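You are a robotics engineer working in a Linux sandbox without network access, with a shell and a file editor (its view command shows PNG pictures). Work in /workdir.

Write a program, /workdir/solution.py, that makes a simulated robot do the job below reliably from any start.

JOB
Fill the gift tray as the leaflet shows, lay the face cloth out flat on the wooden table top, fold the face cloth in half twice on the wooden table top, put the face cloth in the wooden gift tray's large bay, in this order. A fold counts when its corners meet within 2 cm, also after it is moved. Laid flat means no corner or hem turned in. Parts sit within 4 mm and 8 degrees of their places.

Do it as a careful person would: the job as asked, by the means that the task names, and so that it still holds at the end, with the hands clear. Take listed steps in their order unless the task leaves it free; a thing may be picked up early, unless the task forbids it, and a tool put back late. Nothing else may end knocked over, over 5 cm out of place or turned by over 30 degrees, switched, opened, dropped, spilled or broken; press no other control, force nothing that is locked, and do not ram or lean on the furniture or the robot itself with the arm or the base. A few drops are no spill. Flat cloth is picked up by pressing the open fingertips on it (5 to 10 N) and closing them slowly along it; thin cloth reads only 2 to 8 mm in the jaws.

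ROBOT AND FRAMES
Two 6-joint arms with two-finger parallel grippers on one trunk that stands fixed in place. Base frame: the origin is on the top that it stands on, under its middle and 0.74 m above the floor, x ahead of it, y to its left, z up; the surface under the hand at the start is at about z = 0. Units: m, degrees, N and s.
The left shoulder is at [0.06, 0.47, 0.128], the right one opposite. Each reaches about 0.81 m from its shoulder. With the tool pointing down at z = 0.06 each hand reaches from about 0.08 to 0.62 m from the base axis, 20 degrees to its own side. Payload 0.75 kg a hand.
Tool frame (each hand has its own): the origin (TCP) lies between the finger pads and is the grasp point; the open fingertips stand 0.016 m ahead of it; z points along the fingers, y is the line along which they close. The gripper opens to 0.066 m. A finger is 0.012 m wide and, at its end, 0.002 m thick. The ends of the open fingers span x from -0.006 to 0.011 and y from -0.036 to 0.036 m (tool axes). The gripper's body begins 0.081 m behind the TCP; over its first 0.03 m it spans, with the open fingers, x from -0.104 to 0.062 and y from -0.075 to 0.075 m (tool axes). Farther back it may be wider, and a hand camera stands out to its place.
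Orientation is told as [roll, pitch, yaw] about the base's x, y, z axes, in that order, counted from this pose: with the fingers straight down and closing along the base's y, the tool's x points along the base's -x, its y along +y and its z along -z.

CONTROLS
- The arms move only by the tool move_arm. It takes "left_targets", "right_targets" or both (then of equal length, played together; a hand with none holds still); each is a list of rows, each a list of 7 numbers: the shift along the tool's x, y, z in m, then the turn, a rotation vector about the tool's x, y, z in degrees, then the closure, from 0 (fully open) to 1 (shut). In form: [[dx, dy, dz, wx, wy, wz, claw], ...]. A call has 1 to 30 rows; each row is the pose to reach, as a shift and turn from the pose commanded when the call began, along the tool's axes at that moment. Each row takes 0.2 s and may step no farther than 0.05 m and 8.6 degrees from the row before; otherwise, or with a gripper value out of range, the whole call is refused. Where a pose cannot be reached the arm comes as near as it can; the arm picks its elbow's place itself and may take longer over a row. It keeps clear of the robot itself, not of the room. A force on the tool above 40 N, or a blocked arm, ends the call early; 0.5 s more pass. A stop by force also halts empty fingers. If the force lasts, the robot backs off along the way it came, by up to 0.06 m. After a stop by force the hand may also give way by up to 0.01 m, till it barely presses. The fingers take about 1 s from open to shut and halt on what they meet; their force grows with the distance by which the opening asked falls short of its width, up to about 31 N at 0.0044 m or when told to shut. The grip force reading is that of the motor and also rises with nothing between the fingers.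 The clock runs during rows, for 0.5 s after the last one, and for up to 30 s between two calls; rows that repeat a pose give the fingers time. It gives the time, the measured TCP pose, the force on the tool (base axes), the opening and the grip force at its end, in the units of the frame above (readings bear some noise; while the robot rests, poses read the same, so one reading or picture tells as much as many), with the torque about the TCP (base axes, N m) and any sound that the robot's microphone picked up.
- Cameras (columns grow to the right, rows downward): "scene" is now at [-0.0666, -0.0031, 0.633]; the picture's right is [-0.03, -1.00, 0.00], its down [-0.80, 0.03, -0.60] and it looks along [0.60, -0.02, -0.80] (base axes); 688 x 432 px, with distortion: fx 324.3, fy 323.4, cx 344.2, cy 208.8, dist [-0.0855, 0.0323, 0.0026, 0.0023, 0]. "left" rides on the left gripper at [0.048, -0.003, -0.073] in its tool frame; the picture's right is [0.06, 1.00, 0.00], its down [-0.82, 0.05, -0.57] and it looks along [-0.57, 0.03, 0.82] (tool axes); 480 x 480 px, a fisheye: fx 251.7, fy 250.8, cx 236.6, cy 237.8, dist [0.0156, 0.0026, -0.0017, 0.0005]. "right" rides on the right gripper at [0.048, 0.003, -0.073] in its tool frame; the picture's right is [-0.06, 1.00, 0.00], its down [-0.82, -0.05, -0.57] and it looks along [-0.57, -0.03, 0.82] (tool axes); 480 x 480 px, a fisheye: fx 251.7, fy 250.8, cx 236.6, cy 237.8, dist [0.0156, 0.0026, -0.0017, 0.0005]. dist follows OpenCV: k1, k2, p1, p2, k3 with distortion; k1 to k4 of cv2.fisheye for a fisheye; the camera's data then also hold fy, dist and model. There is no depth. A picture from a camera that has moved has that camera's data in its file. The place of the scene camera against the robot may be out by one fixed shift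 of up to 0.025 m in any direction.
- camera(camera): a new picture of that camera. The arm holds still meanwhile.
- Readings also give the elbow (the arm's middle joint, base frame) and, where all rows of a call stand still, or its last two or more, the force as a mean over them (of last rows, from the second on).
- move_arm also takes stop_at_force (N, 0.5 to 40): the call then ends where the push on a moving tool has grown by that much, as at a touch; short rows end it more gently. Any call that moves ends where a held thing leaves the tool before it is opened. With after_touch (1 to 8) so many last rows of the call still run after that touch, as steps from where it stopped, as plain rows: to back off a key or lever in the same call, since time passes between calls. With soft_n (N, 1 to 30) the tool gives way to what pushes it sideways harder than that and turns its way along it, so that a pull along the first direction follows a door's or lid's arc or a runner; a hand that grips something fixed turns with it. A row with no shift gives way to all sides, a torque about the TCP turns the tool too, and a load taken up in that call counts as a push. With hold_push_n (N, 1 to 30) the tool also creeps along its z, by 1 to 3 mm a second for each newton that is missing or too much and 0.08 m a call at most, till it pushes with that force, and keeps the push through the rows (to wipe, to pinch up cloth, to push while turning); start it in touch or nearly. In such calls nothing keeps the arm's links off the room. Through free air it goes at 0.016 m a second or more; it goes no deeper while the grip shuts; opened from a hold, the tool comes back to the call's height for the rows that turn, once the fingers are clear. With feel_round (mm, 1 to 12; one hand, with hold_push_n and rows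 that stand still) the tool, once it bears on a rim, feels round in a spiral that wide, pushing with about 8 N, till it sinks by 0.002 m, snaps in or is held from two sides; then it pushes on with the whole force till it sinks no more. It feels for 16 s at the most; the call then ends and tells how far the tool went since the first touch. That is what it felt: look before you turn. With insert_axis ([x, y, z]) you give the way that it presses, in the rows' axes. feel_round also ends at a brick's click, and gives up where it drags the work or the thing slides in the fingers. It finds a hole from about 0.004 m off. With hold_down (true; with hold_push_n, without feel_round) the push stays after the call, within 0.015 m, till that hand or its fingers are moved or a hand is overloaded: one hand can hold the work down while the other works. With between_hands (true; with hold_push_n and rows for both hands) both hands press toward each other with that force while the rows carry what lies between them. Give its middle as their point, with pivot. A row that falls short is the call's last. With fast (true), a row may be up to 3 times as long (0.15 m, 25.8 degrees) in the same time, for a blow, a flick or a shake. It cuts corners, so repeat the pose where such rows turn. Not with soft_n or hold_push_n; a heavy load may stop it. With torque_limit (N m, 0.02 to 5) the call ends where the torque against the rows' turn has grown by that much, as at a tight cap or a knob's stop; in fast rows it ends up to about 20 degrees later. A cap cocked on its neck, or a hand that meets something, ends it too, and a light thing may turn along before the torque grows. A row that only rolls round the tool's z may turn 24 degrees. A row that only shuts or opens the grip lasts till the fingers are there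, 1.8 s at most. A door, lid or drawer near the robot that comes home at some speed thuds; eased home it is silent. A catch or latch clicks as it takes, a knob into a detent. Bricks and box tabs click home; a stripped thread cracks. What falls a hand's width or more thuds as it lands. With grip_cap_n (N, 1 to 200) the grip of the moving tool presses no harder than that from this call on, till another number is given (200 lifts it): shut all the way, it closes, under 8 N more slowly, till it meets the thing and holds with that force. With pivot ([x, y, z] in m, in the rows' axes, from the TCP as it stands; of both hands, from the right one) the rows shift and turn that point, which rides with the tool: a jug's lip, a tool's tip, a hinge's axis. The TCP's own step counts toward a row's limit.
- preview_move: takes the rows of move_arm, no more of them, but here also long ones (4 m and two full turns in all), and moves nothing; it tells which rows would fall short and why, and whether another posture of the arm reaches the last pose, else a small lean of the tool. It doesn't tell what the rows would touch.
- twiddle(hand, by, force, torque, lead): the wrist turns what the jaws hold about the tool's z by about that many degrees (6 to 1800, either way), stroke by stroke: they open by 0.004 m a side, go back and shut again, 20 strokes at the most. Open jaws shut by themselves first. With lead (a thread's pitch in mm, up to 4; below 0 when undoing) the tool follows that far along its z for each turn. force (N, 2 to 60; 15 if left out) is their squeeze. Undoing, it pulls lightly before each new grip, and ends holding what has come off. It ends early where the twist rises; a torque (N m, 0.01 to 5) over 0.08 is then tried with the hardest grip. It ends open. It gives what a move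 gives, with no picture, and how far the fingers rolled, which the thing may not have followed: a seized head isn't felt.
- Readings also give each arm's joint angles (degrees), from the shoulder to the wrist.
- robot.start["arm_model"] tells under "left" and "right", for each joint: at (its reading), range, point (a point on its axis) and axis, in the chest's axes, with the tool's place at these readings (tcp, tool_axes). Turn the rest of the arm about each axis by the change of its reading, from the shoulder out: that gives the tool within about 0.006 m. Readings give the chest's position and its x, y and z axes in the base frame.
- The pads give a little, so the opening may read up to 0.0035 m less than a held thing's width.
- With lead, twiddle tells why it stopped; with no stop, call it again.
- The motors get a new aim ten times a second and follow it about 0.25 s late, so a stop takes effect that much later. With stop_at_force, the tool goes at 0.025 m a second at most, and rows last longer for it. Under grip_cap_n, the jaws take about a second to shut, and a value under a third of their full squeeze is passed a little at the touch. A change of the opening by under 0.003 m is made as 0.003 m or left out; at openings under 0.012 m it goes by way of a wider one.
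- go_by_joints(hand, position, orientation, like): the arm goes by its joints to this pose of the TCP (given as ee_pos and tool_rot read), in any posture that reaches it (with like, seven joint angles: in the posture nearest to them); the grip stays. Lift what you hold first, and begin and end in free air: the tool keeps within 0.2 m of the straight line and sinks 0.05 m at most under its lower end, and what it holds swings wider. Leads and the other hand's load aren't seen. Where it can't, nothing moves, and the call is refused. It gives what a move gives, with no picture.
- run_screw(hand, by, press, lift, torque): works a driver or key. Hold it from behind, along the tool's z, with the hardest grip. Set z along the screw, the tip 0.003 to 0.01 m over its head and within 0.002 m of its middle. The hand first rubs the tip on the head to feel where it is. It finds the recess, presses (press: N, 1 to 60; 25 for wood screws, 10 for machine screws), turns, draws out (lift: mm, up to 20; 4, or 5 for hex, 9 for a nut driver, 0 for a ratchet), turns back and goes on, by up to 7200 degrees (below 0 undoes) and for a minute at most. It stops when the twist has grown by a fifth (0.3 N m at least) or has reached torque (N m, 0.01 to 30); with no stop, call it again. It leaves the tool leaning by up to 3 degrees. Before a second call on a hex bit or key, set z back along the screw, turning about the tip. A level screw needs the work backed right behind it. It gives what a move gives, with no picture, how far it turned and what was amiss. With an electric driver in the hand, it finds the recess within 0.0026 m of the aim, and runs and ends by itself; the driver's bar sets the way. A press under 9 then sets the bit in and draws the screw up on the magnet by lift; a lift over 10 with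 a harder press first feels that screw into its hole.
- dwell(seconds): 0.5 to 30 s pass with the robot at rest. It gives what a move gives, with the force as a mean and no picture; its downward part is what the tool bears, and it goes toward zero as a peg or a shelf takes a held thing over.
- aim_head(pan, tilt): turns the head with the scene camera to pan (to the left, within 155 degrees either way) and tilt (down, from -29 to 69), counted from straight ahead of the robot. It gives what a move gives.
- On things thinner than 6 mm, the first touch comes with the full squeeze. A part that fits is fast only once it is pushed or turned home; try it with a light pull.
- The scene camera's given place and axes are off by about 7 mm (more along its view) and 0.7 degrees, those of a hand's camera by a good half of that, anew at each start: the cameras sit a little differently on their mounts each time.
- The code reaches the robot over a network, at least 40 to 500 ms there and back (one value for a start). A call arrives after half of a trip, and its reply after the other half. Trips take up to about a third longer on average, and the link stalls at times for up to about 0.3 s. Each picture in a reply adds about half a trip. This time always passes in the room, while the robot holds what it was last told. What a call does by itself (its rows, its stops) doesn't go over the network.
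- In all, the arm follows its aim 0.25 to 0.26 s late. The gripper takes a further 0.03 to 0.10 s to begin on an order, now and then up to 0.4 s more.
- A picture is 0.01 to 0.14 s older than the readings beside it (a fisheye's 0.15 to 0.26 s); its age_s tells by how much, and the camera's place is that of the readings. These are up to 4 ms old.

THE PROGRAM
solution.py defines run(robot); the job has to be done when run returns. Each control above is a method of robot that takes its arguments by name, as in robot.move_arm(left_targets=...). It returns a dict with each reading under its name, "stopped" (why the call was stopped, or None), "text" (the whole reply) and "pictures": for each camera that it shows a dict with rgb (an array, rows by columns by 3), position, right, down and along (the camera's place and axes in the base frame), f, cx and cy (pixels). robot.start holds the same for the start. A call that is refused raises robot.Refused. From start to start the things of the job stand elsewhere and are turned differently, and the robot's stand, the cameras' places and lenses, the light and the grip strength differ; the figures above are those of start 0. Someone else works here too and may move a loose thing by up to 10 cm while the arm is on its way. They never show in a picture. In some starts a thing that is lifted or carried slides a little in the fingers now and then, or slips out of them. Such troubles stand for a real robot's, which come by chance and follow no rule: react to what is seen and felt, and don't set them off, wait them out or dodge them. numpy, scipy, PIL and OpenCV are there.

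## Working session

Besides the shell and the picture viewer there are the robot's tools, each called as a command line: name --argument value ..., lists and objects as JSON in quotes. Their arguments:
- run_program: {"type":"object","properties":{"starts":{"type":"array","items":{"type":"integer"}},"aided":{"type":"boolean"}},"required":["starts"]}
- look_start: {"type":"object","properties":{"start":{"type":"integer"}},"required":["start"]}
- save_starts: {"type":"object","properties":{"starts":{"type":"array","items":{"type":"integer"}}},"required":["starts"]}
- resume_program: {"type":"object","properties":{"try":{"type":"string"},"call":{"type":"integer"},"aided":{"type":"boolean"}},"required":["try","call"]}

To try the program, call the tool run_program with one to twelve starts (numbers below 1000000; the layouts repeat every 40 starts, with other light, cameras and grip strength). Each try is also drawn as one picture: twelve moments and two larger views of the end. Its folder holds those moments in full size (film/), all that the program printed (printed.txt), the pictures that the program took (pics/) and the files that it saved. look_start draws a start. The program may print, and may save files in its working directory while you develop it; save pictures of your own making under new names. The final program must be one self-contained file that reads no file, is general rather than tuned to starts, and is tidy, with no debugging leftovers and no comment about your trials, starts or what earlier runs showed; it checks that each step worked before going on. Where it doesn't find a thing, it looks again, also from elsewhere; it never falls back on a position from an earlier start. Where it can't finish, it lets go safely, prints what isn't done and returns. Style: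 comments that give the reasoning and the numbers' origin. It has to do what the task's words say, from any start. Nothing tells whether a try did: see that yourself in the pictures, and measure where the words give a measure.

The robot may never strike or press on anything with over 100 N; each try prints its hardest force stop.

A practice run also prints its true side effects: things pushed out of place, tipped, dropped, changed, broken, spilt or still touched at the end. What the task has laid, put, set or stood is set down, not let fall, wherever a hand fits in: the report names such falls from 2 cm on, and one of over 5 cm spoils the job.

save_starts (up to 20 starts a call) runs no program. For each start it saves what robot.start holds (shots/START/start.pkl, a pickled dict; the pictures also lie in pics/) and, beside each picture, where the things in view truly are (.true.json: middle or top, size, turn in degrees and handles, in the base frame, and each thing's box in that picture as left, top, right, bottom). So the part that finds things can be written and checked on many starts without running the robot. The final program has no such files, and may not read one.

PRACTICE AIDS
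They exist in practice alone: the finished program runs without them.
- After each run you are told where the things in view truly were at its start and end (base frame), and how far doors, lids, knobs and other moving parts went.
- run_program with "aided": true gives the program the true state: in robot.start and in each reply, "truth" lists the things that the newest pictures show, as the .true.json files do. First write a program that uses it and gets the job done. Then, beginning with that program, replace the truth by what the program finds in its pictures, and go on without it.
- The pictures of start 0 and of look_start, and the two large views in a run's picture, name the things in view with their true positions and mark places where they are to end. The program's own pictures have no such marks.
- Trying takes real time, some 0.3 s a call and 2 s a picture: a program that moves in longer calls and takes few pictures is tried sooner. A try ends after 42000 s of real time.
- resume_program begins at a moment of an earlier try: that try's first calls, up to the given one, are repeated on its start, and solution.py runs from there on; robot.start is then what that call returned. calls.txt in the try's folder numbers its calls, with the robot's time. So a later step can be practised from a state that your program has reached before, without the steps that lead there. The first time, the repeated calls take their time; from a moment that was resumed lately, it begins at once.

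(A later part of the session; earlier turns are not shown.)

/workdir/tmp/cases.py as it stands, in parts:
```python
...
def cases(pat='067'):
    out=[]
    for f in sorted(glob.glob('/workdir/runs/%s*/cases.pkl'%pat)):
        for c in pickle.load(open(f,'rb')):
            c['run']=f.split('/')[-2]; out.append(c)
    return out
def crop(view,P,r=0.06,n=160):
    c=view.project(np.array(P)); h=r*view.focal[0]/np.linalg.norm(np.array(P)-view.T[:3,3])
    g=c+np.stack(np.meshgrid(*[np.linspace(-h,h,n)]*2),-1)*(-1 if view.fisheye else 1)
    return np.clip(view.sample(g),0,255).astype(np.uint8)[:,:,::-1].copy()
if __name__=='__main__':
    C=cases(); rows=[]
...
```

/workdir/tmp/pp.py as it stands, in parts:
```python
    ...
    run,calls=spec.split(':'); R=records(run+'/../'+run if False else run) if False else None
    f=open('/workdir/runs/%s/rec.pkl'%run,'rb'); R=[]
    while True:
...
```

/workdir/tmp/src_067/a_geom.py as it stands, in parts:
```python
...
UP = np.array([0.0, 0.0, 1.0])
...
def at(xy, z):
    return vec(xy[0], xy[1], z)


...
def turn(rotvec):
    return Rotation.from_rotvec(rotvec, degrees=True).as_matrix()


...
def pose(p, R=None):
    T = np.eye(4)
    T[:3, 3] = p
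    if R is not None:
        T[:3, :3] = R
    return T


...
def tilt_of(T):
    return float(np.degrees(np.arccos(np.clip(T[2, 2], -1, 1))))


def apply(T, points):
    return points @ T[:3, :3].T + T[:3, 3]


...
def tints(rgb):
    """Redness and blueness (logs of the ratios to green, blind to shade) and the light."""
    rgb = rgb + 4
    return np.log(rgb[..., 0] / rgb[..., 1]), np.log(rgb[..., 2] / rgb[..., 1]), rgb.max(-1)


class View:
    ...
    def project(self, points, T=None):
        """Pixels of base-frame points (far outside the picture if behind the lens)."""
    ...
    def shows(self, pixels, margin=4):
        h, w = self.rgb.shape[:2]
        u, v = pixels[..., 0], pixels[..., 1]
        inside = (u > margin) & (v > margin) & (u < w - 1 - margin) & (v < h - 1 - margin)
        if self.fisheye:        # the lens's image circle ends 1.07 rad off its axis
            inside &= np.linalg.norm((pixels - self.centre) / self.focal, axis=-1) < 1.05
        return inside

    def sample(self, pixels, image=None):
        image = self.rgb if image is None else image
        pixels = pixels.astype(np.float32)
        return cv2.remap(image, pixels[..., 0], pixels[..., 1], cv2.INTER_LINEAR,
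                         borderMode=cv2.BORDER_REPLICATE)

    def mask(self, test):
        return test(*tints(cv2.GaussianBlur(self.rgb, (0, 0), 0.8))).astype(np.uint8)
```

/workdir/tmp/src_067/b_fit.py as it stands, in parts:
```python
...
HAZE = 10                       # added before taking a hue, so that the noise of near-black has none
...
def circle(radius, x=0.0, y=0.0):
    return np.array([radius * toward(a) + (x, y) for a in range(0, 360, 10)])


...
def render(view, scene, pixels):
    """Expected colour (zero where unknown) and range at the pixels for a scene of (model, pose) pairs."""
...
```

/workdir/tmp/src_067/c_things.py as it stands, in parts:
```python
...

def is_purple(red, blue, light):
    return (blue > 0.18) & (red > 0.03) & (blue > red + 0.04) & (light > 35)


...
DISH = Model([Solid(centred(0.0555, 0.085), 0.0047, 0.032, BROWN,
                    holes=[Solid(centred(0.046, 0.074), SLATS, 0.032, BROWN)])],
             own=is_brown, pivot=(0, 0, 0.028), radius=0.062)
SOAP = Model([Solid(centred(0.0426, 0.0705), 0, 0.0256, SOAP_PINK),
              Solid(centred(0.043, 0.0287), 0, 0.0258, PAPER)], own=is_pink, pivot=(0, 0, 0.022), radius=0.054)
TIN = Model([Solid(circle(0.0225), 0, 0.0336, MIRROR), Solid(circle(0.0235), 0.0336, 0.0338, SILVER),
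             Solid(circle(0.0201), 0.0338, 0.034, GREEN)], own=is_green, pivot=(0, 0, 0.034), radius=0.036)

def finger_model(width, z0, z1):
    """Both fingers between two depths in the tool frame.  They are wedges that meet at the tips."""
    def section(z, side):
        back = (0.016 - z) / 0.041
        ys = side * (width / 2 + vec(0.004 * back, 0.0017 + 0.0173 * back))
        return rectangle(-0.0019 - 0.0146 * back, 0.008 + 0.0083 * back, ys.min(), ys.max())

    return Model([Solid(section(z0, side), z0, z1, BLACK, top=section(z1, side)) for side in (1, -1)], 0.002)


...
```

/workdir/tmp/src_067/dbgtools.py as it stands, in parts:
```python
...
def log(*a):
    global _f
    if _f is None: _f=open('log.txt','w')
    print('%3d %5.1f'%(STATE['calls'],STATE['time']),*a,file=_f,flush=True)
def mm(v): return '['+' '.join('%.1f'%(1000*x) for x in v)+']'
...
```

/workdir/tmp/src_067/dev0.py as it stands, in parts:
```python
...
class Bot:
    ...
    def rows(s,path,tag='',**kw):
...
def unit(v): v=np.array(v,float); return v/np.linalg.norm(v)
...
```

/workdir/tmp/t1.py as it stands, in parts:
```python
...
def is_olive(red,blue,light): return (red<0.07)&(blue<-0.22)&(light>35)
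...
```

View /workdir/tmp/m.png

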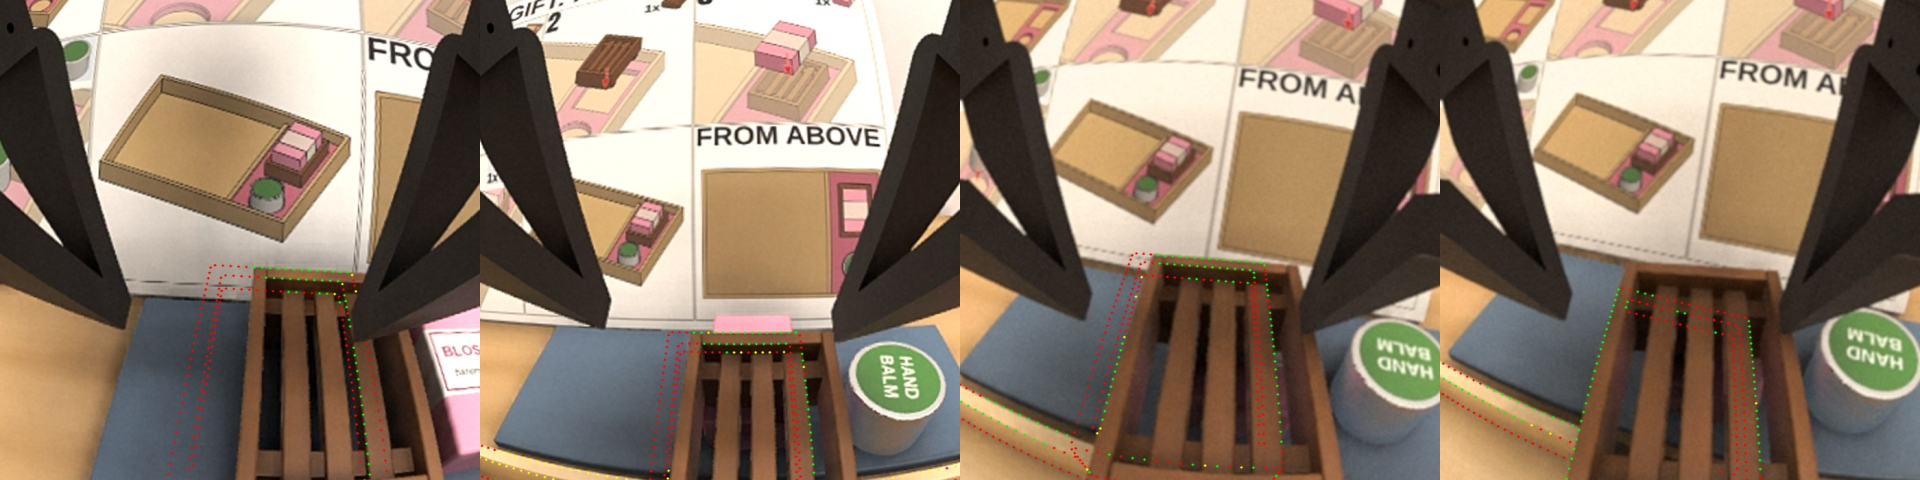

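```bash
cd /workdir && python3 - <<'EOF'
import re
p='src/b_fit.py'; s=open(p).read()
s+='''

class Skin:
    """A block's surface as points 5 mm apart, each with the colour test that it should pass.

    Matching these to several pictures is coarser than fitting edges, but needs no first guess
    of the attitude, so it finds a thing that has tumbled.  Points count from the block's middle.
    """

    def __init__(self, solid, tests, is_second=lambda x, y, z: x != x, shiny=False):
        self.middle = (solid.low.mean(0) + solid.high.mean(0)) / 2
        grid = 0.005 * (np.mgrid[-10:10, -10:10, -10:10].reshape(3, -1).T + 0.5)
        heights = (grid + self.middle) @ solid.normals.T - solid.levels
        shell = np.abs(heights.max(1)) < 0.0025
        self.normals = solid.normals[heights.argmax(1)][shell]
        self.points = grid[shell] - heights.max(1)[shell, None] * self.normals
        self.tests, self.kinds, self.shiny = tests, is_second(*self.points.T).astype(int), shiny

    def evidence(self, view, scene):
        """Half-size maps: for each test +1 where it passes, -1 where it fails and 0 where that tells
        nothing (in the dark, or on a known thing of that colour); last the range to the known scene."""
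        pixels = np.mgrid[:view.rgb.shape[1]:2, :view.rgb.shape[0]:2].T
        colours, ranges = render(view, scene, pixels.reshape(-1, 2))
        lit = view.shows(pixels) & (view.rgb[::2, ::2].max(-1) > 45)
        layers = []
        for test in self.tests:
            known = test(*tints(colours)).reshape(lit.shape).astype(np.uint8)
            layer = np.where(view.mask(test)[::2, ::2], 1.0 - cv2.dilate(known, np.ones((3, 3))), -1.0 * lit)
            layers.append(cv2.GaussianBlur(layer, (0, 0), 0.7))
        return np.dstack(layers + [np.minimum(ranges, 9).reshape(lit.shape)]).astype(np.float32)

    def score(self, views, maps, places, turns):
        """For each pose, the sum of the evidence over the points that show, and the sum's upper limit."""
        R = turns.as_matrix().transpose(0, 2, 1)
        points, normals = self.points @ R + places[:, None], self.normals @ R
        total, limit = 0, 1e-9
        for view, image in zip(views, maps):
            sight = points - view.T[:3, 3]
            distance = np.linalg.norm(sight, axis=-1)
            facing = -np.sum(sight * normals, -1) / distance
            seen = view.sample(view.project(points) / 2, image)
            weight = np.maximum(facing, 0) * (distance < seen[..., -1] + 0.003) * (distance.mean() / distance) ** 2
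            if self.shiny:      # bare metal looks grey only where it mirrors the room, not the table
                weight *= (self.kinds > 0) | (sight[..., 2] / distance + 2 * facing * normals[..., 2] > 0.15)
            total += np.sum(weight * seen[:, np.arange(len(self.kinds)), self.kinds], 1)
            limit += weight.sum(1)
        return total, limit

    def locate(self, views, scenes, around):
        """The best pose with its middle within some 4 cm of `around`, and how well it agrees (-1 to 1).

        Of many random poses the better ones climb on, each by the best of twelve shrinking random steps.
        """
        maps = [self.evidence(view, scene) for view, scene in zip(views, scenes)]
        random = np.random.RandomState(0)
        places = around + random.uniform(-1, 1, (3000, 3)) * (0.035, 0.035, 0.025)
        turns = Rotation.from_quat(random.normal(size=(3000, 4)))
        for k, count in enumerate(np.geomspace(80, 4, 28).astype(int)):
            total, limit = self.score(views, maps, places, turns)
            best = total.reshape(-1, 12).argmax(1) + np.arange(0, len(total), 12)
            best = np.repeat(best[np.argsort(-total[best])[:count]], 12)
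            step = random.normal(0, 0.89 ** k, (len(best), 6))
            step[::12] = 0
            places, turns = places[best] + 0.008 * step[:, :3], Rotation.from_rotvec(0.35 * step[:, 3:]) * turns[best]
        T = pose(places[0], turns[0].as_matrix())
        flipped = T @ pose(np.zeros(3), turn([180, 0, 0]))
        T = max(T, flipped, key=lambda T: sum(self.print_shown(*pair, T) for pair in zip(views, scenes)))
        return T @ pose(-self.middle), total[best[0]] / max(limit[best[0]], 0.3 * len(self.points))

    def print_shown(self, view, scene, T):
        """How well a close view shows the middle of the top face; negative if that is plain.

        Print or slats make the brightness vary by a tenth or more within 3 mm, a plain face by a fiftieth.
        """
        patch = 0.001 * np.mgrid[-12:13, -9:10].T
        points = apply(T, np.insert(patch, 2, self.points[:, 2].max(), -1))
        pixels, sight = view.project(points), points.mean((0, 1)) - view.T[:3, 3]
        clear = np.mean(render(view, scene, pixels.reshape(-1, 2))[1] > np.linalg.norm(sight))
        light = np.log(view.sample(pixels)[..., 1] + HAZE)
        contrast = np.std(cv2.GaussianBlur(light, (0, 0), 0.6) - cv2.GaussianBlur(light, (0, 0), 3))
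        if view.fisheye and -unit(sight) @ T[:3, 2] > 0.15: log('    print %.3f facing %.2f clear %.2f' % (contrast, -unit(sight) @ T[:3, 2], clear))  #dbg
        return view.fisheye * max(-unit(sight) @ T[:3, 2] - 0.15, 0) * clear ** 4 * np.clip(contrast / 0.035 - 1, -1, 1)
'''
open(p,'w').write(s)
p='src/c_things.py'; s=open(p).read()
s=s.replace('''def is_purple(''','''def is_olive(red, blue, light):     # the green label, also when only the table's glow lights it
    return (red < 0.07) & (blue < -0.22) & (light > 35)


def is_grey(red, blue, light):
    return (red > -0.07) & (red < 0.13) & (blue > -0.2) & (blue < 0.13) & (light > 85)


def is_purple(''')
s=s.replace('''

def finger_model(''','''SKINS = {DISH: Skin(DISH.solids[0], [is_brown]),
         SOAP: Skin(SOAP.solids[0], [is_pink, is_grey], lambda x, y, z: np.abs(y) < 0.0143),
         TIN: Skin(TIN.solids[0], [is_grey, is_olive], lambda x, y, z: (z > 0.0165) & (np.hypot(x, y) < 0.02), True)}


def finger_model(''',1)
open(p,'w').write(s)
EOF
sed -n 50,66p src/c_things.py; python3 build.py dev; cat > tmp/loc.py <<'EOF'
from cases import *
import time,prog
prog.log=lambda *a:print(*a,end=' ')
SK=[SKINS[m] for m in (DISH,SOAP,TIN)]
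if __name__=='__main__':
    C=cases(sys.argv[1] if len(sys.argv)>1 else '067'); rows=[]; rng=np.random.default_rng(1)
    for k,c in enumerate(C):
        t=c['truth']; skin=SK[c['i']]; t0=time.time()
        tr=[x for x in next(iter([pickle.load(open('/workdir/runs/%s/rec.pkl'%c['run'],'rb'))]))[2]['truth'] if 'tray' in x['name']][0]
        off=at(c['others'][0][1][:2,3]-tr['centre'][:2],0)
        scenes=[c['others']+([(m,v.tool) for m,_ in c['fingers']] if v.fisheye else []) for v in c['views']]
        T,share=skin.locate(c['views'],scenes,at(np.array(t['centre'][:2])+rng.normal(0,.012,2),0.035))
        cen=apply(T,UP*t['size'][2]/2)
        print('\n',k,c['i'],'share %.2f'%share,mm(cen-t['centre']-off),'tilt %.0f/%d'%(tilt_of(T),t['tilt']),'%.1fs'%(time.time()-t0),flush=True)
        ims=[]
        for v in c['views']:
            P=apply(T,skin.points+skin.middle); vis=np.sum((skin.normals@T[:3,:3].T)*(P-v.T[:3,3]),1)<0
            im=crop(v,t['centre'],n=120); cc=v.project(np.array(t['centre'])); h=0.06*v.focal[0]/np.linalg.norm(np.array(t['centre'])-v.T[:3,3])
            for p,kd in zip(v.project(P[vis]),skin.normals[vis,2]>0.9):
                q=((p-cc)*(-1 if v.fisheye else 1)/h+1)*59.5; cv2.circle(im,(int(round(q[0])),int(round(q[1]))),0,[(255,0,0),(0,255,255)][int(kd)],-1)
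            ims.append(im)
        cv2.putText(ims[0],'%d t%d'%(k,t['tilt']),(3,14),0,.5,(255,255,255),1); rows.append(np.hstack(ims))
    if len(rows)%3: rows+=[np.zeros_like(rows[0])]*(3-len(rows)%3)
    n=len(rows)//3
    cv2.imwrite('/workdir/tmp/m.png',np.hstack([np.vstack(rows[i*n:(i+1)*n]) for i in range(3)]))
EOF
cd tmp; python3 loc.py | sed 's/    print //g; s/facing /f/g; s/clear /c/g'
```

```text
# Part frames: origin under the middle, z out of the printed (or open) top, x across the width.
SLATS = 0.025                   # height of the dish's slats, on which the soap lies
DISH = Model([Solid(centred(0.0555, 0.085), 0.0047, 0.032, BROWN,
                    holes=[Solid(centred(0.046, 0.074), SLATS, 0.032, BROWN)])],
             own=is_brown, pivot=(0, 0, 0.028), radius=0.062)
SOAP = Model([Solid(centred(0.0426, 0.0705), 0, 0.0256, SOAP_PINK),
              Solid(centred(0.043, 0.0287), 0, 0.0258, PAPER)], own=is_pink, pivot=(0, 0, 0.022), radius=0.054)
TIN = Model([Solid(circle(0.0225), 0, 0.0336, MIRROR), Solid(circle(0.0235), 0.0336, 0.0338, SILVER),
             Solid(circle(0.0201), 0.0338, 0.034, GREEN)], own=is_green, pivot=(0, 0, 0.034), radius=0.036)
SKINS = {DISH: Skin(DISH.solids[0], [is_brown]),
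         SOAP: Skin(SOAP.solids[0], [is_pink, is_grey], lambda x, y, z: np.abs(y) < 0.0143),
         TIN: Skin(TIN.solids[0], [is_grey, is_olive], lambda x, y, z: (z > 0.0165) & (np.hypot(x, y) < 0.02), True)}


def finger_model(width, z0, z1):
    """Both fingers between two depths in the tool frame.  They are wedges that meet at the tips."""
    def section(z, side):
0.102 f0.79 c1.00 0.040 f0.25 c1.00 0.104 f0.80 c1.00 
 0 1 share 0.44 [1.1 -0.2 -0.4] tilt 38/34 5.3s
0.004 f0.80 c1.00 0.002 f0.79 c1.00 0.004 f0.78 c1.00 
 1 2 share 0.78 [-0.1 -2.3 -0.6] tilt 178/180 3.2s
0.053 f0.24 c0.42 0.123 f0.59 c1.00 
 2 1 share 0.40 [0.8 0.8 -0.3] tilt 77/77 5.2s
0.120 f0.45 c1.00 0.070 f0.33 c0.00 
 3 2 share 0.74 [1.4 0.1 1.2] tilt 88/88 3.0s
0.111 f0.47 c1.00 0.078 f0.32 c0.58 
 4 2 share 0.73 [-0.7 1.1 1.6] tilt 91/88 2.8s
0.345 f0.81 c1.00 0.197 f0.89 c1.00 0.202 f0.48 c1.00 
 5 0 share 0.60 [-0.8 2.7 -0.9] tilt 22/21 5.2s
0.055 f0.22 c1.00 0.020 f0.56 c1.00 
 6 2 share 0.57 [-3.5 0.1 2.5] tilt 101/88 2.8s
0.298 f0.82 c1.00 0.268 f0.80 c1.00 0.127 f0.28 c1.00 
 7 0 share 0.79 [-0.3 2.2 -1.0] tilt 34/29 5.5s
0.002 f0.81 c1.00 0.003 f0.83 c1.00 0.003 f0.83 c1.00 
 8 1 share 0.63 [0.1 0.5 1.4] tilt 178/180 4.6s
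0.098 f0.44 c1.00 0.009 f0.32 c1.00 
 9 2 share 0.71 [0.1 0.2 1.6] tilt 93/88 2.9s
0.039 f0.32 c1.00 0.167 f0.71 c0.00 0.178 f0.89 c1.00 
 10 0 share 0.43 [-3.2 100.5 -116.9] tilt 69/50 5.5s
0.004 f0.84 c1.00 0.004 f0.81 c1.00 0.004 f0.84 c1.00 
 11 1 share 0.65 [1.1 0.2 0.5] tilt 176/180 4.6s
0.118 f0.43 c1.00 0.013 f0.32 c1.00 
 12 2 share 0.79 [0.3 -1.2 3.9] tilt 94/88 2.8s
0.004 f0.84 c1.00 0.004 f0.83 c1.00 0.004 f0.89 c1.00 
 13 1 share 0.60 [3.1 0.7 0.9] tilt 176/180 4.5s
0.108 f0.49 c1.00 0.035 f0.18 c1.00 
 14 2 share 0.73 [2.5 -0.8 3.3] tilt 94/88 3.1s
0.107 f0.80 c1.00 0.051 f0.26 c1.00 0.108 f0.83 c1.00 
 15 1 share 0.45 [1.3 0.3 -0.2] tilt 39/37 5.2s
0.006 f0.84 c1.00 0.005 f0.80 c1.00 0.005 f0.85 c1.00 
 16 2 share 0.82 [-0.7 -0.3 -1.6] tilt 177/180 3.2s
0.005 f0.82 c1.00 0.004 f0.79 c1.00 0.005 f0.79 c1.00 
 17 2 share 0.76 [0.1 -0.7 -1.5] tilt 179/180 3.3s
0.498 f0.52 c1.00 0.309 f0.98 c1.00 0.284 f0.42 c1.00 
 18 0 share 0.43 [-0.8 0.6 -1.0] tilt 29/28 6.3s
0.127 f0.53 c1.00 0.019 f0.21 c1.00 
 19 2 share 0.72 [-2.0 -0.4 2.1] tilt 90/88 3.5s
0.135 f0.56 c1.00 0.052 f0.33 c0.84 
 20 2 share 0.77 [-1.0 0.9 2.1] tilt 75/69 3.5s
0.003 f0.90 c1.00 0.005 f0.82 c1.00 0.006 f0.70 c1.00 
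 21 1 share 0.55 [0.8 0.2 1.2] tilt 168/180 5.1s
0.163 f0.98 c1.00 0.139 f0.63 c1.00 0.126 f0.43 c1.00 
 22 2 share 0.72 [1.2 1.5 0.3] tilt 32/33 3.3s
```

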